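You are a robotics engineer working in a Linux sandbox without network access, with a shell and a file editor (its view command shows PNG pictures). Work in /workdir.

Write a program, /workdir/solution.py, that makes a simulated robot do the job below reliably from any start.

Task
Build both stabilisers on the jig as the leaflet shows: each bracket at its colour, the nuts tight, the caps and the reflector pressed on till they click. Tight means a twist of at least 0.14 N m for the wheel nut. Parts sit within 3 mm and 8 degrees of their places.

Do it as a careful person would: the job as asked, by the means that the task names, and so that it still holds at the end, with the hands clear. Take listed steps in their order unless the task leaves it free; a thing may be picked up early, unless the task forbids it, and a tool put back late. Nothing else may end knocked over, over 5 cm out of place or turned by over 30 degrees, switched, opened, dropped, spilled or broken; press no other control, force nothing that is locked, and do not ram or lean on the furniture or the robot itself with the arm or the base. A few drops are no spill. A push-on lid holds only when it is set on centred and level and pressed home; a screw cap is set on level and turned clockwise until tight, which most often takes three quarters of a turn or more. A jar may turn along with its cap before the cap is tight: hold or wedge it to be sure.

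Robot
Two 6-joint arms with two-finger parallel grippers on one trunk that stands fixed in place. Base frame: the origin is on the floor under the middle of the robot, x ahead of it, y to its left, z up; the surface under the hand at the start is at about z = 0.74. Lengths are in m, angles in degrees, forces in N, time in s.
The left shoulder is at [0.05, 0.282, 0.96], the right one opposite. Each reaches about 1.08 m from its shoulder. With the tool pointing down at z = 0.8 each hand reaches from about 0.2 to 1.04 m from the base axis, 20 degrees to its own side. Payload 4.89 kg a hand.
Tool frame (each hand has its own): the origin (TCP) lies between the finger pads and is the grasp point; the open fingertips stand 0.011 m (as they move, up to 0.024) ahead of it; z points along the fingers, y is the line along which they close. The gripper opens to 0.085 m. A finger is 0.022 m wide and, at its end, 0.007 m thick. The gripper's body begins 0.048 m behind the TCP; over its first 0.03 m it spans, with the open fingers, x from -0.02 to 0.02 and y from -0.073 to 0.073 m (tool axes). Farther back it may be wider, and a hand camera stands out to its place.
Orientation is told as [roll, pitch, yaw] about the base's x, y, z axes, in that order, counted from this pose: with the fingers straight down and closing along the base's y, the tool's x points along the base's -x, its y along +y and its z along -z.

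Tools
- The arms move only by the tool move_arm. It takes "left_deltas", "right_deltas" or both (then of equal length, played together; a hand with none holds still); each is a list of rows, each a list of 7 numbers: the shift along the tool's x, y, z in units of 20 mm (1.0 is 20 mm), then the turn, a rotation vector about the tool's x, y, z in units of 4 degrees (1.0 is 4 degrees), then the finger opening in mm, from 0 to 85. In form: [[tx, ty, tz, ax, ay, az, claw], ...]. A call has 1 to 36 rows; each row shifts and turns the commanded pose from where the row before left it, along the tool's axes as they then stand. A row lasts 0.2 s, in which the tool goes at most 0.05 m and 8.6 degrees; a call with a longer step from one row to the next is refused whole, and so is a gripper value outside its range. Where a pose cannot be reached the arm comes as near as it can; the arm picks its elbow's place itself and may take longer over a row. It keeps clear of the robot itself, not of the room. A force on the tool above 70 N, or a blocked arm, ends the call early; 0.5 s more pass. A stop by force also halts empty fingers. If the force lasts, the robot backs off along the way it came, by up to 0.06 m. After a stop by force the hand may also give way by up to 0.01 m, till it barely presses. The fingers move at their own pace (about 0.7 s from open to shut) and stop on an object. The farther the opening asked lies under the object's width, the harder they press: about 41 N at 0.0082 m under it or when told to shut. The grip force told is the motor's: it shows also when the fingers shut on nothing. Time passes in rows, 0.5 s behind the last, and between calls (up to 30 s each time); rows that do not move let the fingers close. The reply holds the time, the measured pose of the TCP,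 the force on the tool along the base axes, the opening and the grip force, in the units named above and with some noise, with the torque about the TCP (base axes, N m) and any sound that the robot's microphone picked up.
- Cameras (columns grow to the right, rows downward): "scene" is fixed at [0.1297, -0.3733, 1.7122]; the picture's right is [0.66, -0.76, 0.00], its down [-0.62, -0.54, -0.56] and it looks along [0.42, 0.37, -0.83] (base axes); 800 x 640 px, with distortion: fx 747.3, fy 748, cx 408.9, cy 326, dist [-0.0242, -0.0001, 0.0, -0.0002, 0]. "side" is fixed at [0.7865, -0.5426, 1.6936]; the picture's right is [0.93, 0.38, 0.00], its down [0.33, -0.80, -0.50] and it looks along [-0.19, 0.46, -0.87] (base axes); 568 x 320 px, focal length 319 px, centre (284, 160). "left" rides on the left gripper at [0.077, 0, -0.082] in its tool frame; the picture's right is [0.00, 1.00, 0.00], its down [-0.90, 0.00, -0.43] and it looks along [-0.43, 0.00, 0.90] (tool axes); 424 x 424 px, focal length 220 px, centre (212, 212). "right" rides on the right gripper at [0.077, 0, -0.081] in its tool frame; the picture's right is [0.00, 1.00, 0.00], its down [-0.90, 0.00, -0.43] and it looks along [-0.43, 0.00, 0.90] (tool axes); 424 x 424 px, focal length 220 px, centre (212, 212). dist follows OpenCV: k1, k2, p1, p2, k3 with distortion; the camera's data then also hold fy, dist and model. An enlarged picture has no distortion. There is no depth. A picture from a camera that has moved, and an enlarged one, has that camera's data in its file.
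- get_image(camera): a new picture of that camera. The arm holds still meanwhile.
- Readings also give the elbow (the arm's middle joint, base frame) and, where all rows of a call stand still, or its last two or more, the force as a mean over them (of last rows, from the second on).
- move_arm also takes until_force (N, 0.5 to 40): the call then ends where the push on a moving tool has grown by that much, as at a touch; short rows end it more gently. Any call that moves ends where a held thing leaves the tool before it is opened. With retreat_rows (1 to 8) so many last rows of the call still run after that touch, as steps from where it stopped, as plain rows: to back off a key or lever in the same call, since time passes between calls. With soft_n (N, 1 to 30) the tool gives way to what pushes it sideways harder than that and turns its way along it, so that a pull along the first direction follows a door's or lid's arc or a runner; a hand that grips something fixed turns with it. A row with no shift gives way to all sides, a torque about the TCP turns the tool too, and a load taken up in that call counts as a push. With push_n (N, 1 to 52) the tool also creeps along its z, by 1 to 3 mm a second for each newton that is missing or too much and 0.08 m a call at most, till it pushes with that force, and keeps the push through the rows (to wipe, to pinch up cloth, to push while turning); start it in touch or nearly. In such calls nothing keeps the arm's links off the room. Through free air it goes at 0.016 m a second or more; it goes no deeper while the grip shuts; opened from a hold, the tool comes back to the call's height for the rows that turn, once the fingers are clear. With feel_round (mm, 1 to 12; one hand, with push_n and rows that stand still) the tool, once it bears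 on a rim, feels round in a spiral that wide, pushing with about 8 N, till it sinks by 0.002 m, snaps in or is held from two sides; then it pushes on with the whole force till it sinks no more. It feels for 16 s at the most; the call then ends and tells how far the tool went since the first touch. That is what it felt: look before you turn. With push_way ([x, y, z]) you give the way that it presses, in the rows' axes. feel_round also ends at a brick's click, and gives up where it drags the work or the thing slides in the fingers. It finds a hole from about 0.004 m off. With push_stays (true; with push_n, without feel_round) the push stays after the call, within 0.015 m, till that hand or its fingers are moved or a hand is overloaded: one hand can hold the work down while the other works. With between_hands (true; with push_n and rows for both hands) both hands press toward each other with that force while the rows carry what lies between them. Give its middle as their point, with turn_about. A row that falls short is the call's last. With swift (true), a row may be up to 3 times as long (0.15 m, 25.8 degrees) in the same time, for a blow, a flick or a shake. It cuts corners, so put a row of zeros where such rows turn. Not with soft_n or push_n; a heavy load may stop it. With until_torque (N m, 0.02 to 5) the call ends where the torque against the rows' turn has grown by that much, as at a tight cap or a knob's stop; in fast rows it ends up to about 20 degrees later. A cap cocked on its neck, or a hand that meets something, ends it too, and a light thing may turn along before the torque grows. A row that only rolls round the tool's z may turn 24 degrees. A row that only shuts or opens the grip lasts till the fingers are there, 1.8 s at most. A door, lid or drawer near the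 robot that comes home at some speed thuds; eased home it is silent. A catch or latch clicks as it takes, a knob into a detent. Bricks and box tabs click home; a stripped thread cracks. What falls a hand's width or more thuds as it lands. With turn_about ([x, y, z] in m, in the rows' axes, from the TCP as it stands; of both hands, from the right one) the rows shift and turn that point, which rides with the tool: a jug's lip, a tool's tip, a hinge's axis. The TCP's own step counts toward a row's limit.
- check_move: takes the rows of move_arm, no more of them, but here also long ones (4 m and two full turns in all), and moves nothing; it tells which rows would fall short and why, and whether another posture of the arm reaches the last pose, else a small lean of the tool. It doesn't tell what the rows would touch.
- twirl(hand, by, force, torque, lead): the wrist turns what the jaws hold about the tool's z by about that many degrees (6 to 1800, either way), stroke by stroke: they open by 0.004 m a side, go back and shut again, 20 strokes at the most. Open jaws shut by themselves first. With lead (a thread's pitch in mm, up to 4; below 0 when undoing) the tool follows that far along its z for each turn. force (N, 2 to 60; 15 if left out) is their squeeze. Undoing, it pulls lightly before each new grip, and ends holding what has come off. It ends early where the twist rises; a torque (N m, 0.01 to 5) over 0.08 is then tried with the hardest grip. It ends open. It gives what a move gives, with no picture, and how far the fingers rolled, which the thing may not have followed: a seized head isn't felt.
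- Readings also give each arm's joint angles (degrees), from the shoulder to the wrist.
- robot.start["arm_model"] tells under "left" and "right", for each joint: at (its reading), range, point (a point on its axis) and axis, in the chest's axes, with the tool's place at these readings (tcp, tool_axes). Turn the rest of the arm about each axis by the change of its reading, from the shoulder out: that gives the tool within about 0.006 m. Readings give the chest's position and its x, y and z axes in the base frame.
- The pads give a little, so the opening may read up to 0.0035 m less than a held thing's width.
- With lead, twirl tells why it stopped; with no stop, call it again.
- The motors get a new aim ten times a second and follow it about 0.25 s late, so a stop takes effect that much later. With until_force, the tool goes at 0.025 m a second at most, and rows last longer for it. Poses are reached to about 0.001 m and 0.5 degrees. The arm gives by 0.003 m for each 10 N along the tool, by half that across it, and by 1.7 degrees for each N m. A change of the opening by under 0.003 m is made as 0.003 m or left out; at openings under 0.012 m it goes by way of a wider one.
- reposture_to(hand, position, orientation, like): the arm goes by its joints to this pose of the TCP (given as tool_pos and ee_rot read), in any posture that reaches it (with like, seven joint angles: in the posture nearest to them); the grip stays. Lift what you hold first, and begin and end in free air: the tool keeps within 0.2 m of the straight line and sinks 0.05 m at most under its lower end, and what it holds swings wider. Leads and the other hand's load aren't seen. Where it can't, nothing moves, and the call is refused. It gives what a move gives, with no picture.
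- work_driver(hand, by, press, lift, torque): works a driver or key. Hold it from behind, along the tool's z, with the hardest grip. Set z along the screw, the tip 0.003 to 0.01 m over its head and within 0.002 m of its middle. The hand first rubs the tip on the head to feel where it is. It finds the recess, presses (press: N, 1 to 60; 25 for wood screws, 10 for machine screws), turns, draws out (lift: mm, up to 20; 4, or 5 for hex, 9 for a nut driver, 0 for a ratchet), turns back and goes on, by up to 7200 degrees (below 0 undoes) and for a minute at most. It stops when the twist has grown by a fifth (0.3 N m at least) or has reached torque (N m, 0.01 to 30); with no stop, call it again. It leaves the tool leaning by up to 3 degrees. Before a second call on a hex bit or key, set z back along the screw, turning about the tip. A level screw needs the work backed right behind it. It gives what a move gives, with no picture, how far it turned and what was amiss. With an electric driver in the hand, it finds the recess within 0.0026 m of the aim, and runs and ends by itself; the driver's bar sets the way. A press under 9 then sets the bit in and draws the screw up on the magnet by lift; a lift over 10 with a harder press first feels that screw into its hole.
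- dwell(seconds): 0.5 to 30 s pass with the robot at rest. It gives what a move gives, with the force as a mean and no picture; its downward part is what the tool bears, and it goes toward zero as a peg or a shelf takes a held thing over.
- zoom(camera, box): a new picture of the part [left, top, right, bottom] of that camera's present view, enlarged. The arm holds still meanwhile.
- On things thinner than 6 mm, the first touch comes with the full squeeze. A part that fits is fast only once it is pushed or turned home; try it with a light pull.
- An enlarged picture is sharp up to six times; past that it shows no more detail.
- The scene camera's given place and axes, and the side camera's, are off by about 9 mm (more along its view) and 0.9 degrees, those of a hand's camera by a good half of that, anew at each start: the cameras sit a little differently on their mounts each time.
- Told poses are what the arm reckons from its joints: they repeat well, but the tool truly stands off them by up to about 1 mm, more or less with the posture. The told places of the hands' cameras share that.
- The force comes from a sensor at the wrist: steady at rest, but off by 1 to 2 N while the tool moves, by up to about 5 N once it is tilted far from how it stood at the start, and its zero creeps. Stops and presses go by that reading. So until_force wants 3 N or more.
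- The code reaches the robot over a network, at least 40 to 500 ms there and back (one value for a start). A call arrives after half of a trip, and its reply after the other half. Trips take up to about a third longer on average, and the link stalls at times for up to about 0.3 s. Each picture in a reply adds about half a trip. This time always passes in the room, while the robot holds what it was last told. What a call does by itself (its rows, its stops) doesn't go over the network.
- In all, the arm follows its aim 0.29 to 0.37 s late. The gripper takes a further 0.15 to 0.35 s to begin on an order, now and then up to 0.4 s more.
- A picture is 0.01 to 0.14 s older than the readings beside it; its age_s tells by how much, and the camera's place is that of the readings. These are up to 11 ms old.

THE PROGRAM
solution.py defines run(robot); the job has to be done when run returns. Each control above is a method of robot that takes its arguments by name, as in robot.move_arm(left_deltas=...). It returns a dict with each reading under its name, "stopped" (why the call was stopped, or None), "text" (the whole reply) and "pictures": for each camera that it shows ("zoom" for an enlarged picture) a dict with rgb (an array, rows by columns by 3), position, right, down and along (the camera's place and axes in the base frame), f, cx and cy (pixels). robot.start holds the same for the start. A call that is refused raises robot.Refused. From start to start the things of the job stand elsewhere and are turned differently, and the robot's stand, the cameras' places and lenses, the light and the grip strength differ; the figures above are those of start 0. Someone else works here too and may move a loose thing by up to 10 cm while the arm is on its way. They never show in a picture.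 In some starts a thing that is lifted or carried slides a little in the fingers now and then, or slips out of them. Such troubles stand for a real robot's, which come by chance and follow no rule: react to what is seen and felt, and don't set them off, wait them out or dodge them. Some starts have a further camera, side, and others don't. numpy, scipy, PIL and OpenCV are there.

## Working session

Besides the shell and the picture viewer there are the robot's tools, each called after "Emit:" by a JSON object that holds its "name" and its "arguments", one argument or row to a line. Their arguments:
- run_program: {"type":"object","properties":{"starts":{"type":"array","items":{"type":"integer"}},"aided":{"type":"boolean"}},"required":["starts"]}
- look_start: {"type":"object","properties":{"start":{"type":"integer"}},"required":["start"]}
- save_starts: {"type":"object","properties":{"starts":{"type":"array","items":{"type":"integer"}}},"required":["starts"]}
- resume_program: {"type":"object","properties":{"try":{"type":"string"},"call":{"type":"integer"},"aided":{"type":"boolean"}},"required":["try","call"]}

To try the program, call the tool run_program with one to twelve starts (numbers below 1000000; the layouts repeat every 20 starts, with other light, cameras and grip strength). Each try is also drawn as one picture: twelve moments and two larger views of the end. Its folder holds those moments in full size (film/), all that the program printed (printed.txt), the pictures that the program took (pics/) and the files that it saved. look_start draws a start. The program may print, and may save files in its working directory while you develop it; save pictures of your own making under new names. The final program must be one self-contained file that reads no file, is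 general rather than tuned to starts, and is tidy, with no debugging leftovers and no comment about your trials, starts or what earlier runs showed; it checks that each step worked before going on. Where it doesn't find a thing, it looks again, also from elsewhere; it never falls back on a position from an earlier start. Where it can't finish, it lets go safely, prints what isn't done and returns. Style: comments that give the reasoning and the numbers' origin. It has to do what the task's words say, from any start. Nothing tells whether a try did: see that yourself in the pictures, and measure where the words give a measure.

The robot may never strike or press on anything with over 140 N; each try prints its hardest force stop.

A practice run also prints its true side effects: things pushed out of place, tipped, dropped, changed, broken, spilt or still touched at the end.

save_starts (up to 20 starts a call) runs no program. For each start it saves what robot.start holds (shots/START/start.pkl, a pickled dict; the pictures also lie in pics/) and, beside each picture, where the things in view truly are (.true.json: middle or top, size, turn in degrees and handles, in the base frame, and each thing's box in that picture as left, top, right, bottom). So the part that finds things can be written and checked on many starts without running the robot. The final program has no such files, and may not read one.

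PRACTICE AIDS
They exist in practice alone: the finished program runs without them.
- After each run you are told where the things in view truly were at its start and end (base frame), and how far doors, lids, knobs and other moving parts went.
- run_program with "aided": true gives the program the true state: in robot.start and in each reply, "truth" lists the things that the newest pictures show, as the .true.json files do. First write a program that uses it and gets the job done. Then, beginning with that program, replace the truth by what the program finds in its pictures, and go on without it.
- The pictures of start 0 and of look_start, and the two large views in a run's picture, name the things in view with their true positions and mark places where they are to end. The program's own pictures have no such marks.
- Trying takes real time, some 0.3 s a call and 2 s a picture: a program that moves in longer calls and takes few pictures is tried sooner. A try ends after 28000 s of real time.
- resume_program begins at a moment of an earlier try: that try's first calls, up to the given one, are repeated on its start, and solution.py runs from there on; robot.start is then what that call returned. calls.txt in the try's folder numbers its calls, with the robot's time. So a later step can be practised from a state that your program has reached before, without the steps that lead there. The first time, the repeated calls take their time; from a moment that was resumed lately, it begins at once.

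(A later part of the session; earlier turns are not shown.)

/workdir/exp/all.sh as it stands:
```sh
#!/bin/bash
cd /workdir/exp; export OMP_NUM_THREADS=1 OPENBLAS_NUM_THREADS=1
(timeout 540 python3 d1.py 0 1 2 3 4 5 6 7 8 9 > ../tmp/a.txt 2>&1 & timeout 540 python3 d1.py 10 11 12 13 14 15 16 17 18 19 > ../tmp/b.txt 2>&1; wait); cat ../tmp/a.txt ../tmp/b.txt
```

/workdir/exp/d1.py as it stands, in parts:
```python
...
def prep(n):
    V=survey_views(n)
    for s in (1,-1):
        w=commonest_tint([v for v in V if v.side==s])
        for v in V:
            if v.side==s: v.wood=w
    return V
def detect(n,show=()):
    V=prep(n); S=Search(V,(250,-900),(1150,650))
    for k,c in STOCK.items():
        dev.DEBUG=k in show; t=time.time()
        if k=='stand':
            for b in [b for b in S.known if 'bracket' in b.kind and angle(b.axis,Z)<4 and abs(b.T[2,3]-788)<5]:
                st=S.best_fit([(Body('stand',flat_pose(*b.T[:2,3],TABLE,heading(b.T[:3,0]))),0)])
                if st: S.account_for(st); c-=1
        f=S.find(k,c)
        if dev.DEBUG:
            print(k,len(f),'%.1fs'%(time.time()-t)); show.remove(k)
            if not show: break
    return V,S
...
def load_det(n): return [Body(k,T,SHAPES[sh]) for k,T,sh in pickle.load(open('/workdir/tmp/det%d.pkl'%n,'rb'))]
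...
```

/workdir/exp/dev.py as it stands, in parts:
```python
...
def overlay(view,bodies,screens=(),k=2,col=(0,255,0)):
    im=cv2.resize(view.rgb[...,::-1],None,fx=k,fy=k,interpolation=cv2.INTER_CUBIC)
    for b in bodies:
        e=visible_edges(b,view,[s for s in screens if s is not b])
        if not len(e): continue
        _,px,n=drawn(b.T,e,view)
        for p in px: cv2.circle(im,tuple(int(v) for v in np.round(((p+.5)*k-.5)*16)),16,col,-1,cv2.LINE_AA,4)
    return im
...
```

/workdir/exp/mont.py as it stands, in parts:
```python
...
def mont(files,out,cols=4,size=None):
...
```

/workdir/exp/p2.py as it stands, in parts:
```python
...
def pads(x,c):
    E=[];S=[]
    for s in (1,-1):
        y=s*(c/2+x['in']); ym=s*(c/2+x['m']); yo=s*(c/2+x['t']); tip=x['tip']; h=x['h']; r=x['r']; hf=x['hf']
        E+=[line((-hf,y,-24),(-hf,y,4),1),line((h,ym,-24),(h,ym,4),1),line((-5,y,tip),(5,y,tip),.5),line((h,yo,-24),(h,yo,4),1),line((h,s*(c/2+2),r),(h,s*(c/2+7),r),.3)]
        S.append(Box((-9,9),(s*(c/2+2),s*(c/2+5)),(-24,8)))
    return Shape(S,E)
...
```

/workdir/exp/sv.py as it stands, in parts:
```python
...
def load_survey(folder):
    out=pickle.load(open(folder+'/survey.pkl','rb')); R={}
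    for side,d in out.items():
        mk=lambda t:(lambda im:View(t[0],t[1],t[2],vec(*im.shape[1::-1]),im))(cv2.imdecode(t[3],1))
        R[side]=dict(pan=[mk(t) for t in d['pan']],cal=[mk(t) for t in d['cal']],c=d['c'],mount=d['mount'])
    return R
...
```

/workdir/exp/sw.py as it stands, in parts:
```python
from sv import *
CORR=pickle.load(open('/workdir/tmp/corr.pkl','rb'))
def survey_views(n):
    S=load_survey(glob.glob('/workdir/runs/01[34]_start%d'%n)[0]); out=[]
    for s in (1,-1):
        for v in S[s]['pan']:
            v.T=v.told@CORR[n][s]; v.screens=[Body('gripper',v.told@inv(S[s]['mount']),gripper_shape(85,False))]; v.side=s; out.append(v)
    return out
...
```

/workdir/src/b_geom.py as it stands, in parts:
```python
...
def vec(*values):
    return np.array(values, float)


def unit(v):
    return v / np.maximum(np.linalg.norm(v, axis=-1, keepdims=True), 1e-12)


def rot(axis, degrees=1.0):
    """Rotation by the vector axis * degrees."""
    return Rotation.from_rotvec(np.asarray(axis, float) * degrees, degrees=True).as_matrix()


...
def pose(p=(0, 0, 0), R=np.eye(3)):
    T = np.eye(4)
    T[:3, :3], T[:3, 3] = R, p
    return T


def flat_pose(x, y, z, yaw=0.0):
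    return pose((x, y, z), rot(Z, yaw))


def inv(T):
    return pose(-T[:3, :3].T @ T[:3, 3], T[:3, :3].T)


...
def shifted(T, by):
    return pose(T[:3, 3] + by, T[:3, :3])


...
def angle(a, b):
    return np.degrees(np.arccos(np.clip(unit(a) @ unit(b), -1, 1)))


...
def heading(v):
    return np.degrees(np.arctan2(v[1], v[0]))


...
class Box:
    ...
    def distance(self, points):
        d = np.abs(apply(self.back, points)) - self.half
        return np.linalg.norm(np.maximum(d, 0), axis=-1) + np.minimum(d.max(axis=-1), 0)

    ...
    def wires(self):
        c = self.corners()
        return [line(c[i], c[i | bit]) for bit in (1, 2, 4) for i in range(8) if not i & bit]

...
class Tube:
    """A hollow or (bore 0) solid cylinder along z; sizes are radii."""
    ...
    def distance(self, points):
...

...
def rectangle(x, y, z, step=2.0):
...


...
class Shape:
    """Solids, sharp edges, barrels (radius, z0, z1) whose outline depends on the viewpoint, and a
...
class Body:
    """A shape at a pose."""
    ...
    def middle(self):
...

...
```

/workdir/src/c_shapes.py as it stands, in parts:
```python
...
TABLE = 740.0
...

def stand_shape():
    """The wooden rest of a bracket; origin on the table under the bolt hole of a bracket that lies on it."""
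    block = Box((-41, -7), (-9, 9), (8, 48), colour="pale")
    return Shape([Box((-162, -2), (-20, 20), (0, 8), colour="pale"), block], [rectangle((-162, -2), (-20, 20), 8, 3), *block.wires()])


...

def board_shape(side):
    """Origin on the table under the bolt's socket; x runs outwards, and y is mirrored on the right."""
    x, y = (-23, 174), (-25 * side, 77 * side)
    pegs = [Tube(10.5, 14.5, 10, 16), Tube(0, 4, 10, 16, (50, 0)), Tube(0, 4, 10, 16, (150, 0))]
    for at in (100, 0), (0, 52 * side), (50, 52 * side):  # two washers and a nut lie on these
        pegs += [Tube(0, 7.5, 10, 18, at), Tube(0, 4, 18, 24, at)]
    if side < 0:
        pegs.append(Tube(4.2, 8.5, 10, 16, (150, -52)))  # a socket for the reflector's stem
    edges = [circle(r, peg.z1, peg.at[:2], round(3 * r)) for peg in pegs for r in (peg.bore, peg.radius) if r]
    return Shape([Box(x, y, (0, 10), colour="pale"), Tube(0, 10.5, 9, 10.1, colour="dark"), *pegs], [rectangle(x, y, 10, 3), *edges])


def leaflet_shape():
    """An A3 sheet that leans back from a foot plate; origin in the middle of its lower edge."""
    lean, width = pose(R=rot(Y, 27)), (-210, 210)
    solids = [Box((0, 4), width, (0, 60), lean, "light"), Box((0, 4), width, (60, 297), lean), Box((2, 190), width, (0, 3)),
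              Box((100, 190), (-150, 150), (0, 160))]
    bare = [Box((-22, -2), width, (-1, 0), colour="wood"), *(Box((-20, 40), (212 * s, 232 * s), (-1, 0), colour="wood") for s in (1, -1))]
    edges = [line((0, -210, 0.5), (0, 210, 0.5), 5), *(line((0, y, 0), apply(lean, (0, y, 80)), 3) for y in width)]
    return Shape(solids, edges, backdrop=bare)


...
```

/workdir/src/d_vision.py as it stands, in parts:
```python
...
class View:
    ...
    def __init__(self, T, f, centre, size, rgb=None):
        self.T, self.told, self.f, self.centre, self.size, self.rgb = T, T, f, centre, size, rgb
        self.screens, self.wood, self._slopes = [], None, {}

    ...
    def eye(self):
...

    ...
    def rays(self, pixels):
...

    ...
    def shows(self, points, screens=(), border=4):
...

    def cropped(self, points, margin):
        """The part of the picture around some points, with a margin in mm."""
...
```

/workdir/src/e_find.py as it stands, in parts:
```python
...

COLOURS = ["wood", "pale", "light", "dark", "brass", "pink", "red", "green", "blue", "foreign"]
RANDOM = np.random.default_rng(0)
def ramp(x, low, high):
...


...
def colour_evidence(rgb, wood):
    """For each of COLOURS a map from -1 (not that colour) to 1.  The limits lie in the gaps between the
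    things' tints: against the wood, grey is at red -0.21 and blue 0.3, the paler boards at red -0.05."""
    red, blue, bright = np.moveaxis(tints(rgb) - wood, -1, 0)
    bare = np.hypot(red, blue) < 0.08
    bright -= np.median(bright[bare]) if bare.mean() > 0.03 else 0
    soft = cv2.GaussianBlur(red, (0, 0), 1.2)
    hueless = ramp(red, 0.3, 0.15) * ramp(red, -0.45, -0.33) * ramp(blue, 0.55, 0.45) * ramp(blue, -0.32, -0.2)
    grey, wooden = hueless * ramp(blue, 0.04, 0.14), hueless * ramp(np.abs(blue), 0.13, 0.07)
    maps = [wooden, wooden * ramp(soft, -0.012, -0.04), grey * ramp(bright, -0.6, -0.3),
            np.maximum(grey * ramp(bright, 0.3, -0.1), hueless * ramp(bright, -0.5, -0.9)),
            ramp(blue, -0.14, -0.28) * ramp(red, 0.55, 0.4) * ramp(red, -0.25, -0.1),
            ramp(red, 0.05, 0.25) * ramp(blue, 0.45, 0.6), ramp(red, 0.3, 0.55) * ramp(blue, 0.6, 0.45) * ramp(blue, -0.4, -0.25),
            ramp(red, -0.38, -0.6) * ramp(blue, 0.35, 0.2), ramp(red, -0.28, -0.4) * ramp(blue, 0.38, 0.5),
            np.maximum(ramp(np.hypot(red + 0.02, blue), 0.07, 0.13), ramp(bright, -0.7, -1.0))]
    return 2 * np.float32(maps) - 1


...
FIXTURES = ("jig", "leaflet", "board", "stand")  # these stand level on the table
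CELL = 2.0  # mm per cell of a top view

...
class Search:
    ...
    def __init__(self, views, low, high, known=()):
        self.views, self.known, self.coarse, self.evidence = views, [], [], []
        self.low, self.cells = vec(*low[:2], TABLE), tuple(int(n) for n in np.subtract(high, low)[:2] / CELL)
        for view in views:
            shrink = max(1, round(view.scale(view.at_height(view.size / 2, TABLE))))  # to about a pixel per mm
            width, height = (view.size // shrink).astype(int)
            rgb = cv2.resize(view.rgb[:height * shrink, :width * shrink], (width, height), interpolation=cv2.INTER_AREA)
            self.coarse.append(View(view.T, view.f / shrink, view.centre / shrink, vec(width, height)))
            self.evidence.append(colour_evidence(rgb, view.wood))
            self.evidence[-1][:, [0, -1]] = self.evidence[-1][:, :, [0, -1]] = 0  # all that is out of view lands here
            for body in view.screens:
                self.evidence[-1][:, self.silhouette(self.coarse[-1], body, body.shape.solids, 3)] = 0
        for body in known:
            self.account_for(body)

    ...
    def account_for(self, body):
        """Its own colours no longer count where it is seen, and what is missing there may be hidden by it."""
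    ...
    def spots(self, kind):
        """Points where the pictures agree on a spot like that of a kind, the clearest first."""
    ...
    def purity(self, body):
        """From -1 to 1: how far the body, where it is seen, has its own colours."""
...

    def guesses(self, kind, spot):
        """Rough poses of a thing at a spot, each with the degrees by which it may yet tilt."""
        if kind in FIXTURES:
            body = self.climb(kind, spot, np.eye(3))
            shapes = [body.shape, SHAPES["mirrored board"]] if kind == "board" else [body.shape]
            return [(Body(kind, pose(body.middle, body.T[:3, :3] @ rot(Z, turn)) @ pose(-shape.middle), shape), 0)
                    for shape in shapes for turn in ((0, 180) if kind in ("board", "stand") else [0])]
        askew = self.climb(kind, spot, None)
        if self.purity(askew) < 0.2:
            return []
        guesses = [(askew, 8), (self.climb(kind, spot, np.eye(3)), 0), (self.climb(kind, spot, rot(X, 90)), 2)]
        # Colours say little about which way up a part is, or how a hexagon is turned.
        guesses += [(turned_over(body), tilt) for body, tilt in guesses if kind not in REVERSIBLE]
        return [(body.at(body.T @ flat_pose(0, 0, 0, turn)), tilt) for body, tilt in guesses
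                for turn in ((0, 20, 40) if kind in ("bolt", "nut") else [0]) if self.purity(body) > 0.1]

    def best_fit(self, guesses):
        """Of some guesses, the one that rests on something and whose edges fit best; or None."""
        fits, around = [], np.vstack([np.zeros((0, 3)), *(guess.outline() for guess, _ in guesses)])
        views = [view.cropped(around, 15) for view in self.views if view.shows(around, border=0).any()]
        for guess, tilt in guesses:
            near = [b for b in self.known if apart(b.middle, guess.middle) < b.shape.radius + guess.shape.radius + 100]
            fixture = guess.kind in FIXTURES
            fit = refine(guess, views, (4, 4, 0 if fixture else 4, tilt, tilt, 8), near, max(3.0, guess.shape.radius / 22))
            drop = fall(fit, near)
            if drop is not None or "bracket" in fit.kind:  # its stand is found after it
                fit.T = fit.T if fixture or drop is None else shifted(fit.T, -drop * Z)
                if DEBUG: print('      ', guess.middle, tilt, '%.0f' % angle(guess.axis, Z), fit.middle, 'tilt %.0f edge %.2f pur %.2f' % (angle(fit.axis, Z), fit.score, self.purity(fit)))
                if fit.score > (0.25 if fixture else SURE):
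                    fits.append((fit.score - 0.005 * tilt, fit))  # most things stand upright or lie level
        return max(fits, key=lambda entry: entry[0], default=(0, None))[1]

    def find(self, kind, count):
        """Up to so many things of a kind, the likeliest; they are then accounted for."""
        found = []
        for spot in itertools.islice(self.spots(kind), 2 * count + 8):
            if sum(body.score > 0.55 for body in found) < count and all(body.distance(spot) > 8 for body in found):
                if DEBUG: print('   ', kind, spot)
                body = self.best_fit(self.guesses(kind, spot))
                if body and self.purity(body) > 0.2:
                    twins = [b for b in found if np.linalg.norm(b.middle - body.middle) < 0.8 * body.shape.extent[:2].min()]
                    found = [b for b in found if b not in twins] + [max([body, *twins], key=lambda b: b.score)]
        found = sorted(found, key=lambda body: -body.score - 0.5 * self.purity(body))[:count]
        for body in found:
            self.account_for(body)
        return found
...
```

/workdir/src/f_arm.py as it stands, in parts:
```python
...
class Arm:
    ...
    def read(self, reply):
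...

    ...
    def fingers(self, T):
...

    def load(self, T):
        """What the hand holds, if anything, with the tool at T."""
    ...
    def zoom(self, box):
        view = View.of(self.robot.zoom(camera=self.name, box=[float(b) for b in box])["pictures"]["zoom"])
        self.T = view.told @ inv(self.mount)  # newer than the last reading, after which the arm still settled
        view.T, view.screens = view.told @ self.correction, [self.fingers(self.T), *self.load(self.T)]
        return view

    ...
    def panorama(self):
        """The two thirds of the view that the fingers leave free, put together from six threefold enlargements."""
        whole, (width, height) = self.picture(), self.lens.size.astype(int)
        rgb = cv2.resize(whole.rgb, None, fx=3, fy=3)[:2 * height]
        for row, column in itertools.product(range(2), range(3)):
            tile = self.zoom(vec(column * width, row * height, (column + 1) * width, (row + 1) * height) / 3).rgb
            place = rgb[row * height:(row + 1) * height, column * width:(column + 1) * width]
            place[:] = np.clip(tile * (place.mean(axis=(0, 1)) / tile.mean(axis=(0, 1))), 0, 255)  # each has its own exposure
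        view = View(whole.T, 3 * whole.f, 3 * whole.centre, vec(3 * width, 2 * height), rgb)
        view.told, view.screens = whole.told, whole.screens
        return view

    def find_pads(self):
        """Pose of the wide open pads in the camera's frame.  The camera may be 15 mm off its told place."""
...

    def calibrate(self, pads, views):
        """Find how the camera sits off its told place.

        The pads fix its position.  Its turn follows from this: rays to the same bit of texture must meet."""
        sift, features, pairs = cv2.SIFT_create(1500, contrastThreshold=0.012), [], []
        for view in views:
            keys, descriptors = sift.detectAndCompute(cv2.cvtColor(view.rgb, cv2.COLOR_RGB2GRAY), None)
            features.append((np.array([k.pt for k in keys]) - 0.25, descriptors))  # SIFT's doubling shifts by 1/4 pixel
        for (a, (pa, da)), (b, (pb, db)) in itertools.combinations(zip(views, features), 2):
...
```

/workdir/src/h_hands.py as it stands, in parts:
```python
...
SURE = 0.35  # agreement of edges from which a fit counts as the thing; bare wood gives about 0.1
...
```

View /workdir/tmp/v.png

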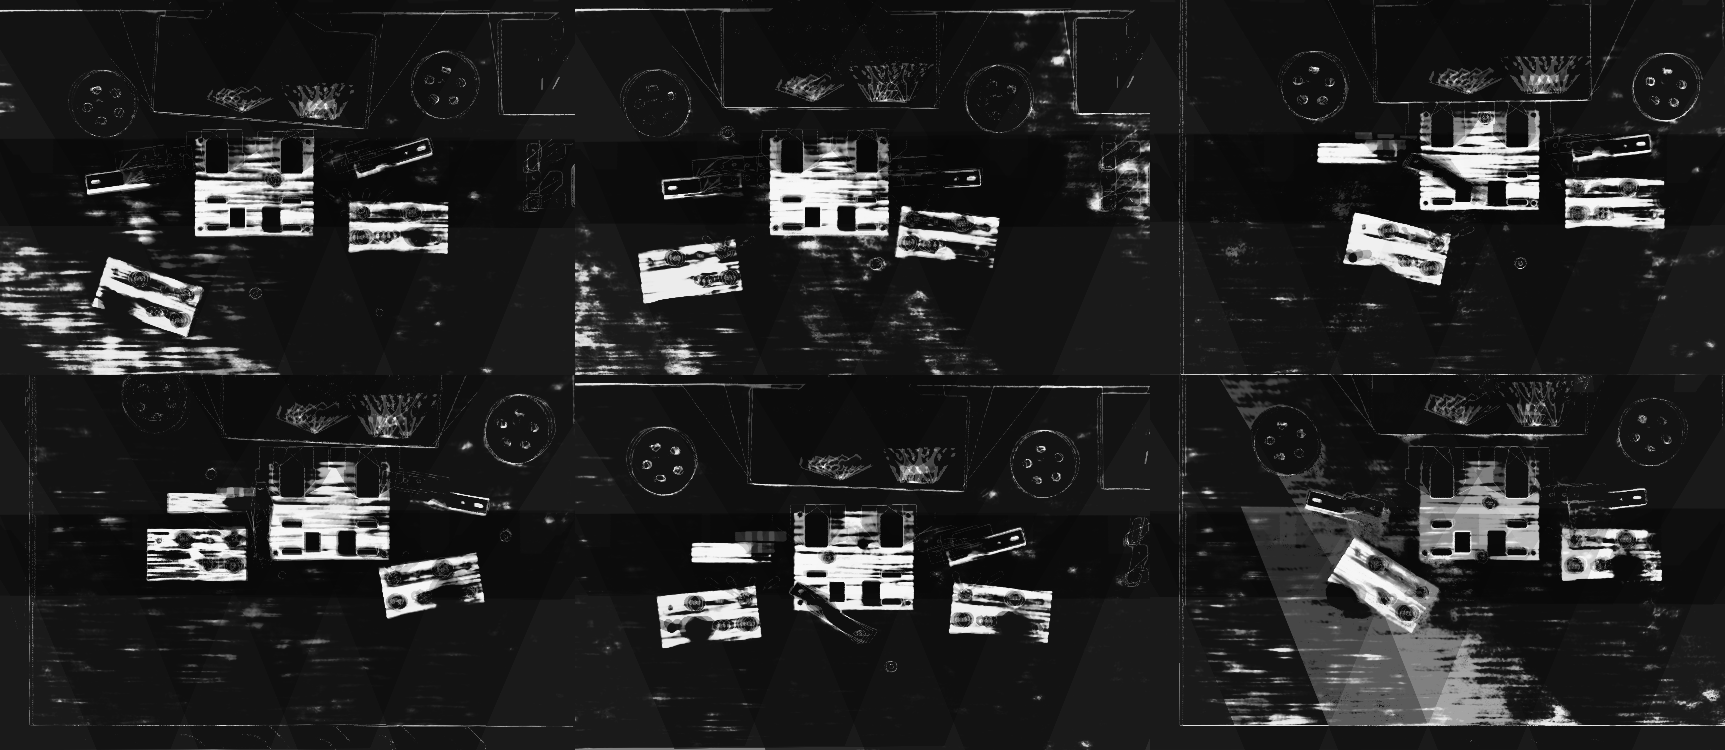

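```bash
cd /workdir && python3 - <<'E'
s=open('src/e_find.py').read()
s=s.replace('COLOURS = ["wood", "pale",','COLOURS = ["wood", "pale", "table",')
s=s.replace('''    bright -= np.median(bright[bare]) if bare.mean() > 0.03 else 0
    soft = cv2.GaussianBlur(red, (0, 0), 1.2)
''','''    if bare.mean() > 0.05:  # each picture has its own exposure
        red, bright = red - np.median(red[bare]), bright - np.median(bright[bare])
    pale = ramp(cv2.GaussianBlur(0.08 * bright - red, (0, 0), 1.2), -0.01, 0.07)
''')
s=s.replace("maps = [wooden, wooden * ramp(soft, -0.012, -0.04), grey","maps = [wooden, wooden * pale, 1 - wooden * pale, grey")
s=s.replace("if body and self.purity(body) > 0.2:","if body and (kind in FIXTURES or self.purity(body) > 0.2):")
open('src/e_find.py','w').write(s)
s=open('src/c_shapes.py').read()
s=s.replace('''def stand_shape():''','''def surround(x, y, colour):
    """Strips of the table around a rectangle."""
    (x0, x1), (y0, y1) = sorted(x), sorted(y)
    strips = [((x0 - 16, x0), y), ((x1, x1 + 16), y), (x, (y0 - 16, y0)), (x, (y1, y1 + 16))]
    return [Box(*strip, (-1, 0), colour=colour) for strip in strips]


def stand_shape():''')
s=s.replace('''    return Shape([Box((-162, -2), (-20, 20), (0, 8), colour="pale"), block], [rectangle((-162, -2), (-20, 20), 8, 3), *block.wires()])''','''    x, y = (-162, -2), (-20, 20)
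    return Shape([Box(x, y, (0, 8), colour="pale"), block], [rectangle(x, y, 8, 3), *block.wires()], backdrop=surround(x, y, "table"))''')
s=s.replace('''    return Shape([Box(x, y, (0, 10), colour="pale"), Tube(0, 10.5, 9, 10.1, colour="dark"), *pegs], [rectangle(x, y, 10, 3), *edges])''','''    solids = [Box(x, y, (0, 10), colour="pale"), Tube(0, 10.5, 9, 10.1, colour="dark"), *pegs]
    return Shape(solids, [rectangle(x, y, 10, 3), *edges], backdrop=surround(x, y, "table"))''')
s=s.replace('''    bare = [Box((-22, -2), width, (-1, 0), colour="wood"), *(Box((-20, 40), (212 * s, 232 * s), (-1, 0), colour="wood") for s in (1, -1))]
''','')
s=s.replace("return Shape(solids, edges, backdrop=bare)",'return Shape(solids, edges, backdrop=surround((0, 190), width, "wood"))')
open('src/c_shapes.py','w').write(s)
E
exp/all.sh
```

```text
0 47s [] min board 0.36 spacer 0.39 board 0.42
1 36s [] min jig 0.37 board 0.39 board 0.42
2 34s [] min board 0.37 board 0.41 spacer 0.42
3 23s [] min board 0.37 board 0.43 stand 0.49
4 48s ['cap 1/2', 'nut 1/2', 'bolt [ 611. -125.  785.] off 6.0 tilt 0/0', 'nut [484. 291. 763.] off 463.8 tilt 0/0'] min jig 0.35 bolt 0.36 spacer 0.43
5 37s ['wheel [1028. -298.  755.] off 3.7 tilt 0/0'] min board 0.34 bolt 0.40 board 0.41
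6 39s [] min board 0.39 stand 0.41 board 0.43
7 31s [] min board 0.40 board 0.41 jig 0.50
8 44s [] min board 0.34 board 0.35 bolt 0.44
9 54s ['board 1/2', 'bolt 1/2', 'washer 2/4', 'nut 1/2', 'bolt [459. 175. 785.] off 385.5 tilt 0/0', 'washer [490. 270. 759.] off 450.5 tilt 0/0', 'washer [409. 191. 759.] off 398.1 tilt 0/0', 'red bracket [ 734. -227.  770.] off 3.6 tilt 0/0', 'nut [425. 239. 763.] off 484.2 tilt 0/0', 'cap [439. 316. 764.] off 10.0 tilt 175/0'] min spacer 0.35 spacer 0.36 board 0.36
544 MB
10 41s ['bolt [471.  53. 785.] off 316.2 tilt 0/0'] min spacer 0.36 board 0.37 bolt 0.37
11 43s [] min stand 0.31 board 0.38 board 0.41
12 22s [] min board 0.42 board 0.43 stand 0.55
13 36s ['bolt 1/2', 'bolt [444.  35. 785.] off 310.1 tilt 0/0'] min board 0.36 board 0.41 stand 0.53
14 32s [] min board 0.40 board 0.40 jig 0.47
15 55s ['bush [ 545. -289.  747.] off 2.9 tilt 81/90'] min board 0.40 bush 0.43 board 0.45
16 43s ['bolt 1/2', 'bolt [ 522. -112.  785.] off 281.8 tilt 0/0'] min board 0.39 board 0.40 jig 0.40
17 38s ['bolt [523. -72. 785.] off 5.7 tilt 2/0'] min board 0.34 board 0.41 spacer 0.46
18 40s [] min board 0.39 board 0.41 bolt 0.43
19 38s [] min board 0.40 board 0.43 spacer 0.50
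586 MB
```

```bash
cd /workdir/exp; export OMP_NUM_THREADS=1 OPENBLAS_NUM_THREADS=1; (timeout 100 python3 d1.py 13 bolt | cut -c1-120 | grep -A7 'bolt \[4' | head -24; timeout 100 python3 d1.py 9 board | cut -c1-120 | head -24) ; cat > d4.py <<'E'
from d1 import *
ims=[]
for a in sys.argv[1:]:
    n,x,y,z=map(int,a.split(',')); V=prep(n); B=load_det(n); p=vec(x,y,z); k=0
    for v in V:
        if v.shows(p[None],border=40)[0] and k<3:
            c=v.cropped(p+np.array([[-45,-45,0],[45,45,0],[45,-45,0],[-45,45,0]]),0); im=overlay(c,B,B,k=2)[::-1,::-1]; ims.append(cv2.resize(im,(300,300))); k+=1
    ims+=[ims[-1]*0]*(3-k)
mont(ims,'/workdir/tmp/v.png',6)
E
timeout 100 python3 d4.py 13,444,35,780 10,471,53,780 4,611,-125,780 4,484,291,763 9,439,316,764 16,522,-112,780
```

```text
    board [334. 326. 748.]
       [337.95 333.34 752.  ] 0 0 [337.8  331.84 752.  ] tilt 0 edge 0.01 pur 0.39
       [337.95 333.34 752.  ] 0 0 [338.79 332.38 752.  ] tilt 0 edge 0.01 pur 0.35
       [337.95 333.34 752.  ] 0 0 [338.8  331.35 752.  ] tilt 0 edge 0.01 pur 0.29
       [337.95 333.34 752.  ] 0 0 [338.41 331.11 752.  ] tilt 0 edge 0.02 pur 0.35
    board [616. 274. 748.]
       [626.8  330.01 752.  ] 0 0 [626.31 327.3  752.  ] tilt 0 edge 0.06 pur 0.07
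       [626.8  330.01 752.  ] 0 0 [626.08 325.37 752.  ] tilt 0 edge 0.05 pur 0.07
       [626.8  330.01 752.  ] 0 0 [627.15 328.73 752.  ] tilt 0 edge 0.06 pur 0.08
       [626.8  330.01 752.  ] 0 0 [626.74 327.82 752.  ] tilt 0 edge 0.05 pur 0.07
    board [882. 598. 748.]
       [869.9  583.22 752.  ] 0 0 [870.46 582.79 752.  ] tilt 0 edge 0.15 pur 0.49
       [869.9  583.22 752.  ] 0 0 [869.92 582.78 752.  ] tilt 0 edge 0.17 pur 0.48
       [869.9  583.22 752.  ] 0 0 [869.53 582.8  752.  ] tilt 0 edge 0.14 pur 0.47
       [869.9  583.22 752.  ] 0 0 [869.61 582.8  752.  ] tilt 0 edge 0.14 pur 0.49
    board [ 598. -226.  748.]
       [ 594.41 -243.83  752.  ] 0 0 [ 595.48 -247.83  752.  ] tilt 0 edge 0.30 pur 0.40
       [ 594.41 -243.83  752.  ] 0 0 [ 595.48 -247.83  752.  ] tilt 0 edge 0.25 pur 0.34
       [ 594.41 -243.83  752.  ] 0 0 [ 594.56 -249.43  752.  ] tilt 0 edge 0.36 pur 0.46
       [ 594.41 -243.83  752.  ] 0 0 [ 595.48 -247.83  752.  ] tilt 0 edge 0.28 pur 0.42
    board [416. 238. 748.]
       [340.12 176.67 752.  ] 0 0 [339.65 173.63 752.  ] tilt 0 edge 0.03 pur 0.21
       [340.12 176.67 752.  ] 0 0 [339.86 174.08 752.  ] tilt 0 edge 0.03 pur 0.20
       [340.12 176.67 752.  ] 0 0 [339.05 171.87 752.  ] tilt 0 edge 0.03 pur 0.14
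```

View /workdir/tmp/v.png

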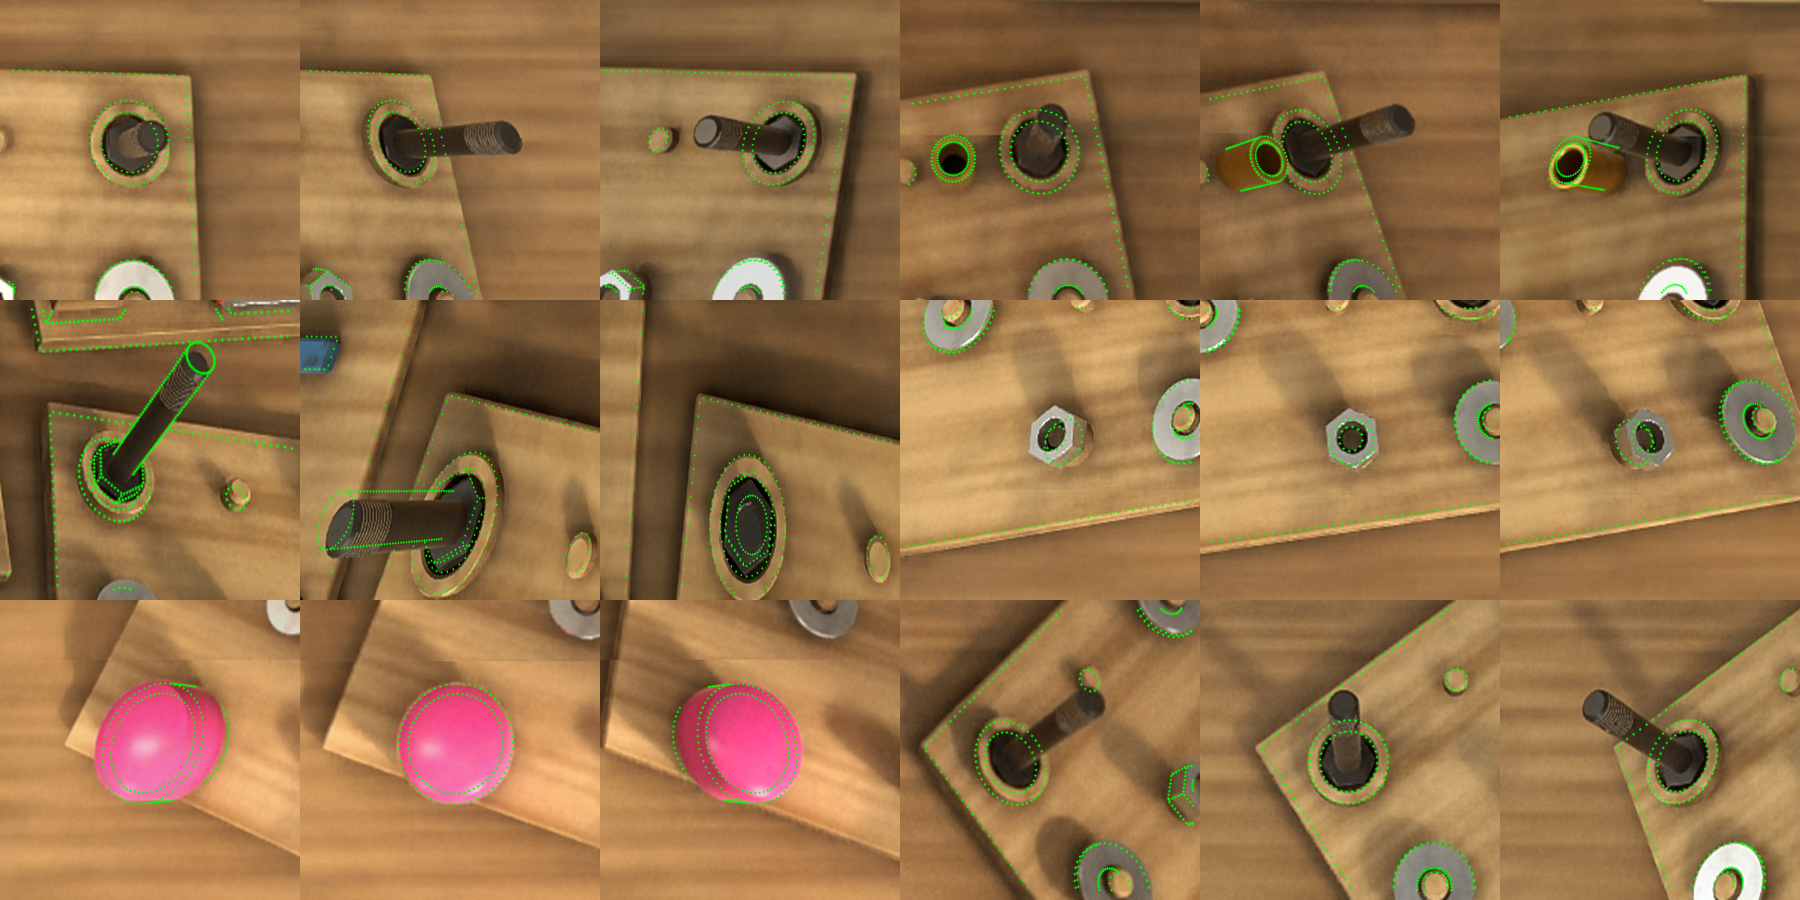

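```bash
cd /workdir && python3 - <<'E'
s=open('src/f_arm.py').read()
i=s.index('    def calibrate(self, pads, views):')
s=s[:i].rstrip()+'''


def matched_rays(views):
    """For pairs of views, the rays (camera axes) to bits of texture that both show."""
    sift, features, pairs = cv2.SIFT_create(1500, contrastThreshold=0.012), [], []
    for view in views:
        keys, descriptors = sift.detectAndCompute(cv2.cvtColor(view.rgb, cv2.COLOR_RGB2GRAY), None)
        features.append((np.array([k.pt for k in keys]) - 0.25, descriptors))  # SIFT's doubling shifts by 1/4 pixel
    for i, j in itertools.combinations(range(len(views)), 2):
        a, b, (pa, da), (pb, db) = views[i], views[j], features[i], features[j]
        if min(len(pa), len(pb)) > 10 and 20 < np.linalg.norm(a.eye - b.eye) < 350:
            matches = [m for m, other in cv2.BFMatcher().knnMatch(da, db, k=2) if m.distance < 0.75 * other.distance]
            ra, rb = a.rays(pa[[m.queryIdx for m in matches]]), b.rays(pb[[m.trainIdx for m in matches]])
            # Rays that miss widely are wrong matches, and parallel ones lie on the fingers.
            normals = np.cross(ra, rb)
            keep = (np.abs(normals @ unit(b.eye - a.eye)) < 0.025) & (np.linalg.norm(normals, axis=1) > 0.1)
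            pairs.append((i, ra[keep] @ a.T[:3, :3], j, rb[keep] @ b.T[:3, :3]))
    return pairs


def calibrate(arms, pads, views):
    """Find how each hand's camera sits off its told place.

    The pads fix its position.  Its turn follows from this: rays to the same bit of texture must meet,
    and most meet on the table.  Each picture may be off by a little more, as the told poses are."""
    pairs = matched_rays(views)

    def placed(turns):
        turns = turns.reshape(-1, 3)
        corrections = {arm: pose(inv(arm.mount)[:3, 3] - rot(t) @ seen[:3, 3], rot(t)) for arm, seen, t in zip(arms, pads, turns)}
        return corrections, [view.told @ corrections[view.arm] @ pose(R=rot(t)) for view, t in zip(views, turns[len(arms):])]

    def misses(turns):
        """In mm on the table: across the line between the cameras, and along it."""
        poses, out = placed(turns)[1], []
        for i, ra, j, rb in pairs:
            (A, ra), (B, rb) = ((T[:3, 3], rays @ T[:3, :3].T) for T, rays in ((poses[i], ra), (poses[j], rb)))
            landed = [eye + rays * (TABLE - eye[2]) / rays[:, 2:] for eye, rays in ((A, ra), (B, rb))]
            out.append(np.column_stack([400 * np.cross(ra, rb) @ unit(B - A), (landed[0] - landed[1]) @ unit(B - A)]))
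        return np.vstack(out)

    turns, stiffness = np.zeros(3 * (len(arms) + len(views))), np.repeat([0.3] * len(arms) + [12.0] * len(views), 3)
    for slack, on_table in (2.0, 0), (0.6, 0), (0.6, 2.5), (0.4, 1.5):
        for _ in range(3):
            miss = misses(turns)
            weight = ((np.abs(miss) < (np.inf, on_table)) / (1 + (miss / slack) ** 2) ** 2).ravel()
            J = np.array([(misses(turns + 1e-3 * e) - miss).ravel() * 1e3 for e in np.eye(len(turns))])
            turns = turns - np.linalg.solve(J * weight @ J.T + np.diag(stiffness ** 2), J * weight @ miss.ravel() + stiffness ** 2 * turns)
    corrections, poses = placed(turns)
    for view, T in zip(views, poses):
        view.T, view.arm.correction = T, corrections[view.arm]
    return turns.reshape(-1, 3), np.sum(weight.reshape(-1, 2), axis=0)
'''
s=s.replace("view.T, view.screens = view.told @ self.correction, [self.fingers(self.T), *self.load(self.T)]","view.T, view.screens, view.arm = view.told @ self.correction, [self.fingers(self.T), *self.load(self.T)], self")
s=s.replace("view.told, view.screens = whole.told, whole.screens","view.told, view.screens, view.arm = whole.told, whole.screens, self")
open('src/f_arm.py','w').write(s)
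s=open('src/d_vision.py').read()
s=s.replace("self.screens, self.wood, self._slopes = [], None, {}","self.screens, self.arm, self._slopes = [], None, {}")
open('src/d_vision.py','w').write(s)
s=open('src/e_find.py').read()
s=s.replace("colour_evidence(rgb, view.wood)","colour_evidence(rgb, view.arm.wood)")
s=s.replace('''    pale = ramp(cv2.GaussianBlur(0.08 * bright - red, (0, 0), 1.2), -0.01, 0.07)
''','''    # The boards differ from the table by less than the light does from place to place.
    pale = 0.08 * bright - red
    usual = cv2.blur(pale * bare, (241, 241)) / (cv2.blur(np.float32(bare), (241, 241)) + 0.01)
    pale = ramp(cv2.GaussianBlur(pale - usual, (0, 0), 1.2), -0.03, 0.06)
''')
s=s.replace('''            np.maximum(grey * ramp(bright, 0.3, -0.1), hueless * ramp(bright, -0.5, -0.9)),''','''            hueless * ramp(bright, 0.3, -0.1) * ramp(0.5 * (blue - red) - 0.12 * bright, 0.06, 0.14),''')
s=s.replace('''            if drop is not None or "bracket" in fit.kind:  # its stand is found after it
                fit.T = fit.T if fixture or drop is None else shifted(fit.T, -drop * Z)
                if DEBUG: print('      ', guess.middle, tilt, '%.0f' % angle(guess.axis, Z), fit.middle, 'tilt %.0f edge %.2f pur %.2f' % (angle(fit.axis, Z), fit.score, self.purity(fit)))
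                if fit.score > (0.25 if fixture else SURE):
                    fits.append((fit.score - 0.005 * tilt, fit))  # most things stand upright or lie level
''','''            fit.T = fit.T if fixture or drop is None else shifted(fit.T, -drop * Z)
            # One that rests on nothing known needs a clear fit; a bracket's stand is only found after it.
            merit = fit.score - (0.2 if drop is None and "bracket" not in fit.kind else 0)
            if DEBUG: print('      ', guess.middle, tilt, '%.0f' % angle(guess.axis, Z), fit.middle, 'tilt %.0f edge %.2f pur %.2f' % (angle(fit.axis, Z), fit.score, self.purity(fit)), drop)
            if merit > (0.25 if fixture else SURE) and (fixture or self.purity(fit) > 0.1):
                fits.append((merit - 0.005 * tilt, fit))  # most things stand upright or lie level
''')
a=s.index('    def find(')
s=s[:a]+'''    def usual_places(self, kind):
        """Guesses from what is known so far: a stand under a raised bracket, and the parts on a board's pegs."""
        for body in self.known:
            if kind == "stand" and "bracket" in body.kind and angle(body.axis, Z) < 5:
                yield [(Body(kind, flat_pose(*body.T[:2, 3], TABLE, heading(body.T[:3, 0]))), 0)]
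            for x, y, z in BOARD_PLACES.get(kind, []) if body.kind == "board" else []:
                place = body.T @ flat_pose(x, y * np.sign(body.shape.middle[1]), z)
                yield [(Body(kind, place @ flat_pose(0, 0, 0, turn)), 0) for turn in HEX_TURNS.get(kind, [0])]

    def find(self, kind, count):
        """Up to so many things of a kind, the likeliest; they are then accounted for."""
        found = []
        unexplained = (spot for spot in itertools.islice(self.spots(kind), 2 * count + 8) if all(b.distance(spot) > 8 for b in found))
        for guesses in itertools.chain(self.usual_places(kind), (self.guesses(kind, spot) for spot in unexplained)):
            body = self.best_fit(guesses)
            if body:
                twins = [b for b in found if np.linalg.norm(b.middle - body.middle) < 0.8 * body.shape.extent[:2].min()]
                found[:] = [b for b in found if b not in twins] + [max([body, *twins], key=lambda b: b.score)]
            if sum(b.score > 0.5 for b in found) >= count:
                break
        found = sorted(found, key=lambda b: -b.score - 0.5 * self.purity(b))[:count]
        for body in found:
            self.account_for(body)
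        return found
DEBUG = False
'''
s=s.replace('''for turn in ((0, 20, 40) if kind in ("bolt", "nut") else [0]) if self.purity(body) > 0.1]''','''for turn in HEX_TURNS.get(kind, [0]) if self.purity(body) > 0.1]''')
s=s.replace('''CELL = 2.0''','''HEX_TURNS = {"bolt": (0, 20, 40), "nut": (0, 20, 40)}  # a hexagon's fit finds its way from 10 degrees off
CELL = 2.0''')
open('src/e_find.py','w').write(s)
s=open('src/c_shapes.py').read()
s=s.replace('''def board_shape(side):''','''BOARD_PLACES = {"bolt": [(0, 0, 10)], "washer": [(100, 0, 18), (0, 52, 18)], "nut": [(50, 52, 18)]}


def board_shape(side):''')
s=s.replace('''    for at in (100, 0), (0, 52 * side), (50, 52 * side):  # two washers and a nut lie on these
        pegs += [Tube(0, 7.5, 10, 18, at), Tube(0, 4, 18, 24, at)]
''','''    for px, py, top in BOARD_PLACES["washer"] + BOARD_PLACES["nut"]:
        pegs += [Tube(0, 7.5, 10, top, (px, py * side)), Tube(0, 4, top, 24, (px, py * side))]
''')
open('src/c_shapes.py','w').write(s)
s=open('exp/d1.py').read()
a=s.index("        if k=='stand':"); b=s.index("        f=S.find(k,c)")
s=s[:a]+s[b:]
s=s.replace("""        for v in V:
            if v.side==s: v.wood=w""","""        for v in V:
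            if v.side==s: v.arm=type('A',(),dict(wood=w))""")
open('exp/d1.py','w').write(s)
s=open('exp/sw.py').read()
s=s.replace("CORR=pickle.load(open('/workdir/tmp/corr.pkl','rb'))\n","")
s=s.replace("v.T=v.told@CORR[n][s];","v.T=pickle.load(open('/workdir/tmp/poses%d.pkl'%n,'rb'))[len(out)];")
open('exp/sw.py','w').write(s)
E
cd exp; cat > p4.py <<'E'
from sv import *
for n in map(int,sys.argv[1:]):
    t=time.time(); S=load_survey(glob.glob('/workdir/runs/01[34]_start%d'%n)[0]); arms=[];pads=[];V=[]
    for s in (1,-1):
        a=Arm.__new__(Arm); a.mount=S[s]['mount']; a.T=S[s]['cal'][0].told@inv(a.mount); it=iter(S[s]['cal']); a.picture=lambda *x:next(it)
        pads.append(a.find_pads()); arms.append(a)
        for v in S[s]['pan']: v.arm=a; V.append(v)
    turns,w=calibrate(arms,pads,V); pickle.dump([v.T for v in V],open('/workdir/tmp/poses%d.pkl'%n,'wb'))
    print(n,turns[0],turns[1],'view rms',np.sqrt((turns[2:]**2).mean(0)),w.round(),round(time.time()-t),flush=True)
E
export OMP_NUM_THREADS=1 OPENBLAS_NUM_THREADS=1; (timeout 300 python3 p4.py 0 1 2 3 4 5 6 7 8 9 > ../tmp/a.txt 2>&1 & timeout 300 python3 p4.py 10 11 12 13 14 15 16 17 18 19 > ../tmp/b.txt 2>&1; wait); cat ../tmp/a.txt ../tmp/b.txt
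```

```text
0 [ 0.35 -0.41 -0.36] [ 0.44 -0.   -0.15] view rms [0.03 0.03 0.02] [1519.  206.] 6
1 [-0.3  -0.64 -0.12] [-0.59  0.11 -0.01] view rms [0.03 0.01 0.02] [1243.   66.] 6
2 [-0.19 -0.38  0.4 ] [ 0.18 -0.57  0.05] view rms [0.02 0.01 0.01] [1125.   41.] 6
3 [0.13 0.15 0.18] [-0.05  0.13  0.51] view rms [0.03 0.03 0.02] [1481.  101.] 6
4 [ 0.4  -0.59 -0.03] [-0.48  0.02 -0.21] view rms [0.04 0.02 0.03] [1739.  161.] 6
5 [ 0.22  0.5  -0.21] [-0.28 -0.75 -0.28] view rms [0.03 0.04 0.04] [1487.  197.] 6
6 [ 0.17 -0.05  0.26] [ 0.84 -0.04  0.46] view rms [0.03 0.03 0.03] [1519.  203.] 6
7 [-0.03 -0.1   0.07] [-0.47 -0.11  0.35] view rms [0.04 0.02 0.03] [1043.   62.] 5
8 [ 0.19  0.18 -0.19] [ 0.65  0.37 -0.5 ] view rms [0.04 0.01 0.02] [1320.   93.] 5
9 [ 0.37  0.04 -0.3 ] [ 0.73 -0.37 -0.06] view rms [0.04 0.02 0.03] [1458.  127.] 5
10 [-0.36  0.2  -0.26] [ 0.15  0.23 -0.14] view rms [0.03 0.03 0.01] [1074.   50.] 6
11 [ 0.16  0.47 -0.23] [-0.28 -0.16  0.44] view rms [0.03 0.02 0.01] [1420.   92.] 6
12 [-0.23  0.15 -0.17] [ 0.19 -0.08  0.3 ] view rms [0.02 0.03 0.03] [1336.  152.] 6
13 [-0.34 -0.08 -0.14] [ 0.19 -0.23  0.37] view rms [0.02 0.02 0.01] [917.  56.] 6
14 [ 0.23 -0.46  0.36] [ 0.2  -0.21  0.44] view rms [0.01 0.02 0.01] [1263.   58.] 6
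15 [ 0.52  0.15 -0.34] [ 0.44 -0.65  0.27] view rms [0.1  0.05 0.05] [1518.  192.] 5
16 [ 0.33  0.51 -0.01] [ 0.27 -0.16 -0.09] view rms [0.02 0.02 0.02] [1220.   61.] 5
17 [ 0.09  0.01 -0.48] [ 0.31  0.4  -0.02] view rms [0.03 0.03 0.02] [1420.  183.] 5
18 [ 0.52  0.51 -0.37] [ 0.72  0.31 -0.04] view rms [0.02 0.03 0.03] [1355.   89.] 5
19 [ 0.34  0.02 -0.16] [ 0.64  0.19 -0.03] view rms [0.03 0.02 0.02] [1197.   37.] 5
```

```bash
cd /workdir; exp/all.sh
```

```text
0 20s [] min board 0.37 board 0.43 spacer 0.50
1 20s ['bolt [577. 238. 785.] off 5.2 tilt 0/0', 'cap [468. 398. 759.] off 4.5 tilt 0/17'] min cap 0.38 board 0.40 board 0.41
2 23s ['cap [469. 350. 759.] off 5.6 tilt 0/18'] min cap 0.36 board 0.38 board 0.41
3 18s [] min board 0.43 board 0.44 leaflet 0.55
4 29s [] min board 0.45 jig 0.46 board 0.47
5 21s ['leaflet 1/2', 'cap 1/2', 'cap [605. 308. 761.] off 433.7 tilt 0/26'] min board 0.39 board 0.41 stand 0.54
6 19s [] min board 0.44 board 0.45 bolt 0.52
7 17s [] min board 0.40 board 0.46 leaflet 0.52
8 27s [] min board 0.38 board 0.40 bolt 0.43
9 28s [] min board 0.40 board 0.41 stand 0.48
482 MB
10 20s [] min board 0.36 board 0.41 bolt 0.50
11 21s [] min board 0.41 board 0.44 leaflet 0.50
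12 19s [] min board 0.42 board 0.42 bush 0.60
13 21s ['cap [368. 227. 759.] off 4.8 tilt 0/17'] min board 0.34 cap 0.36 board 0.43
14 20s [] min board 0.41 board 0.41 leaflet 0.52
15 21s [] min board 0.46 board 0.47 spacer 0.52
16 18s [] min board 0.44 board 0.44 spacer 0.52
17 19s [] min board 0.33 board 0.44 jig 0.56
18 16s [] min board 0.40 board 0.41 spacer 0.52
19 17s [] min board 0.39 board 0.45 stand 0.53
465 MB
```

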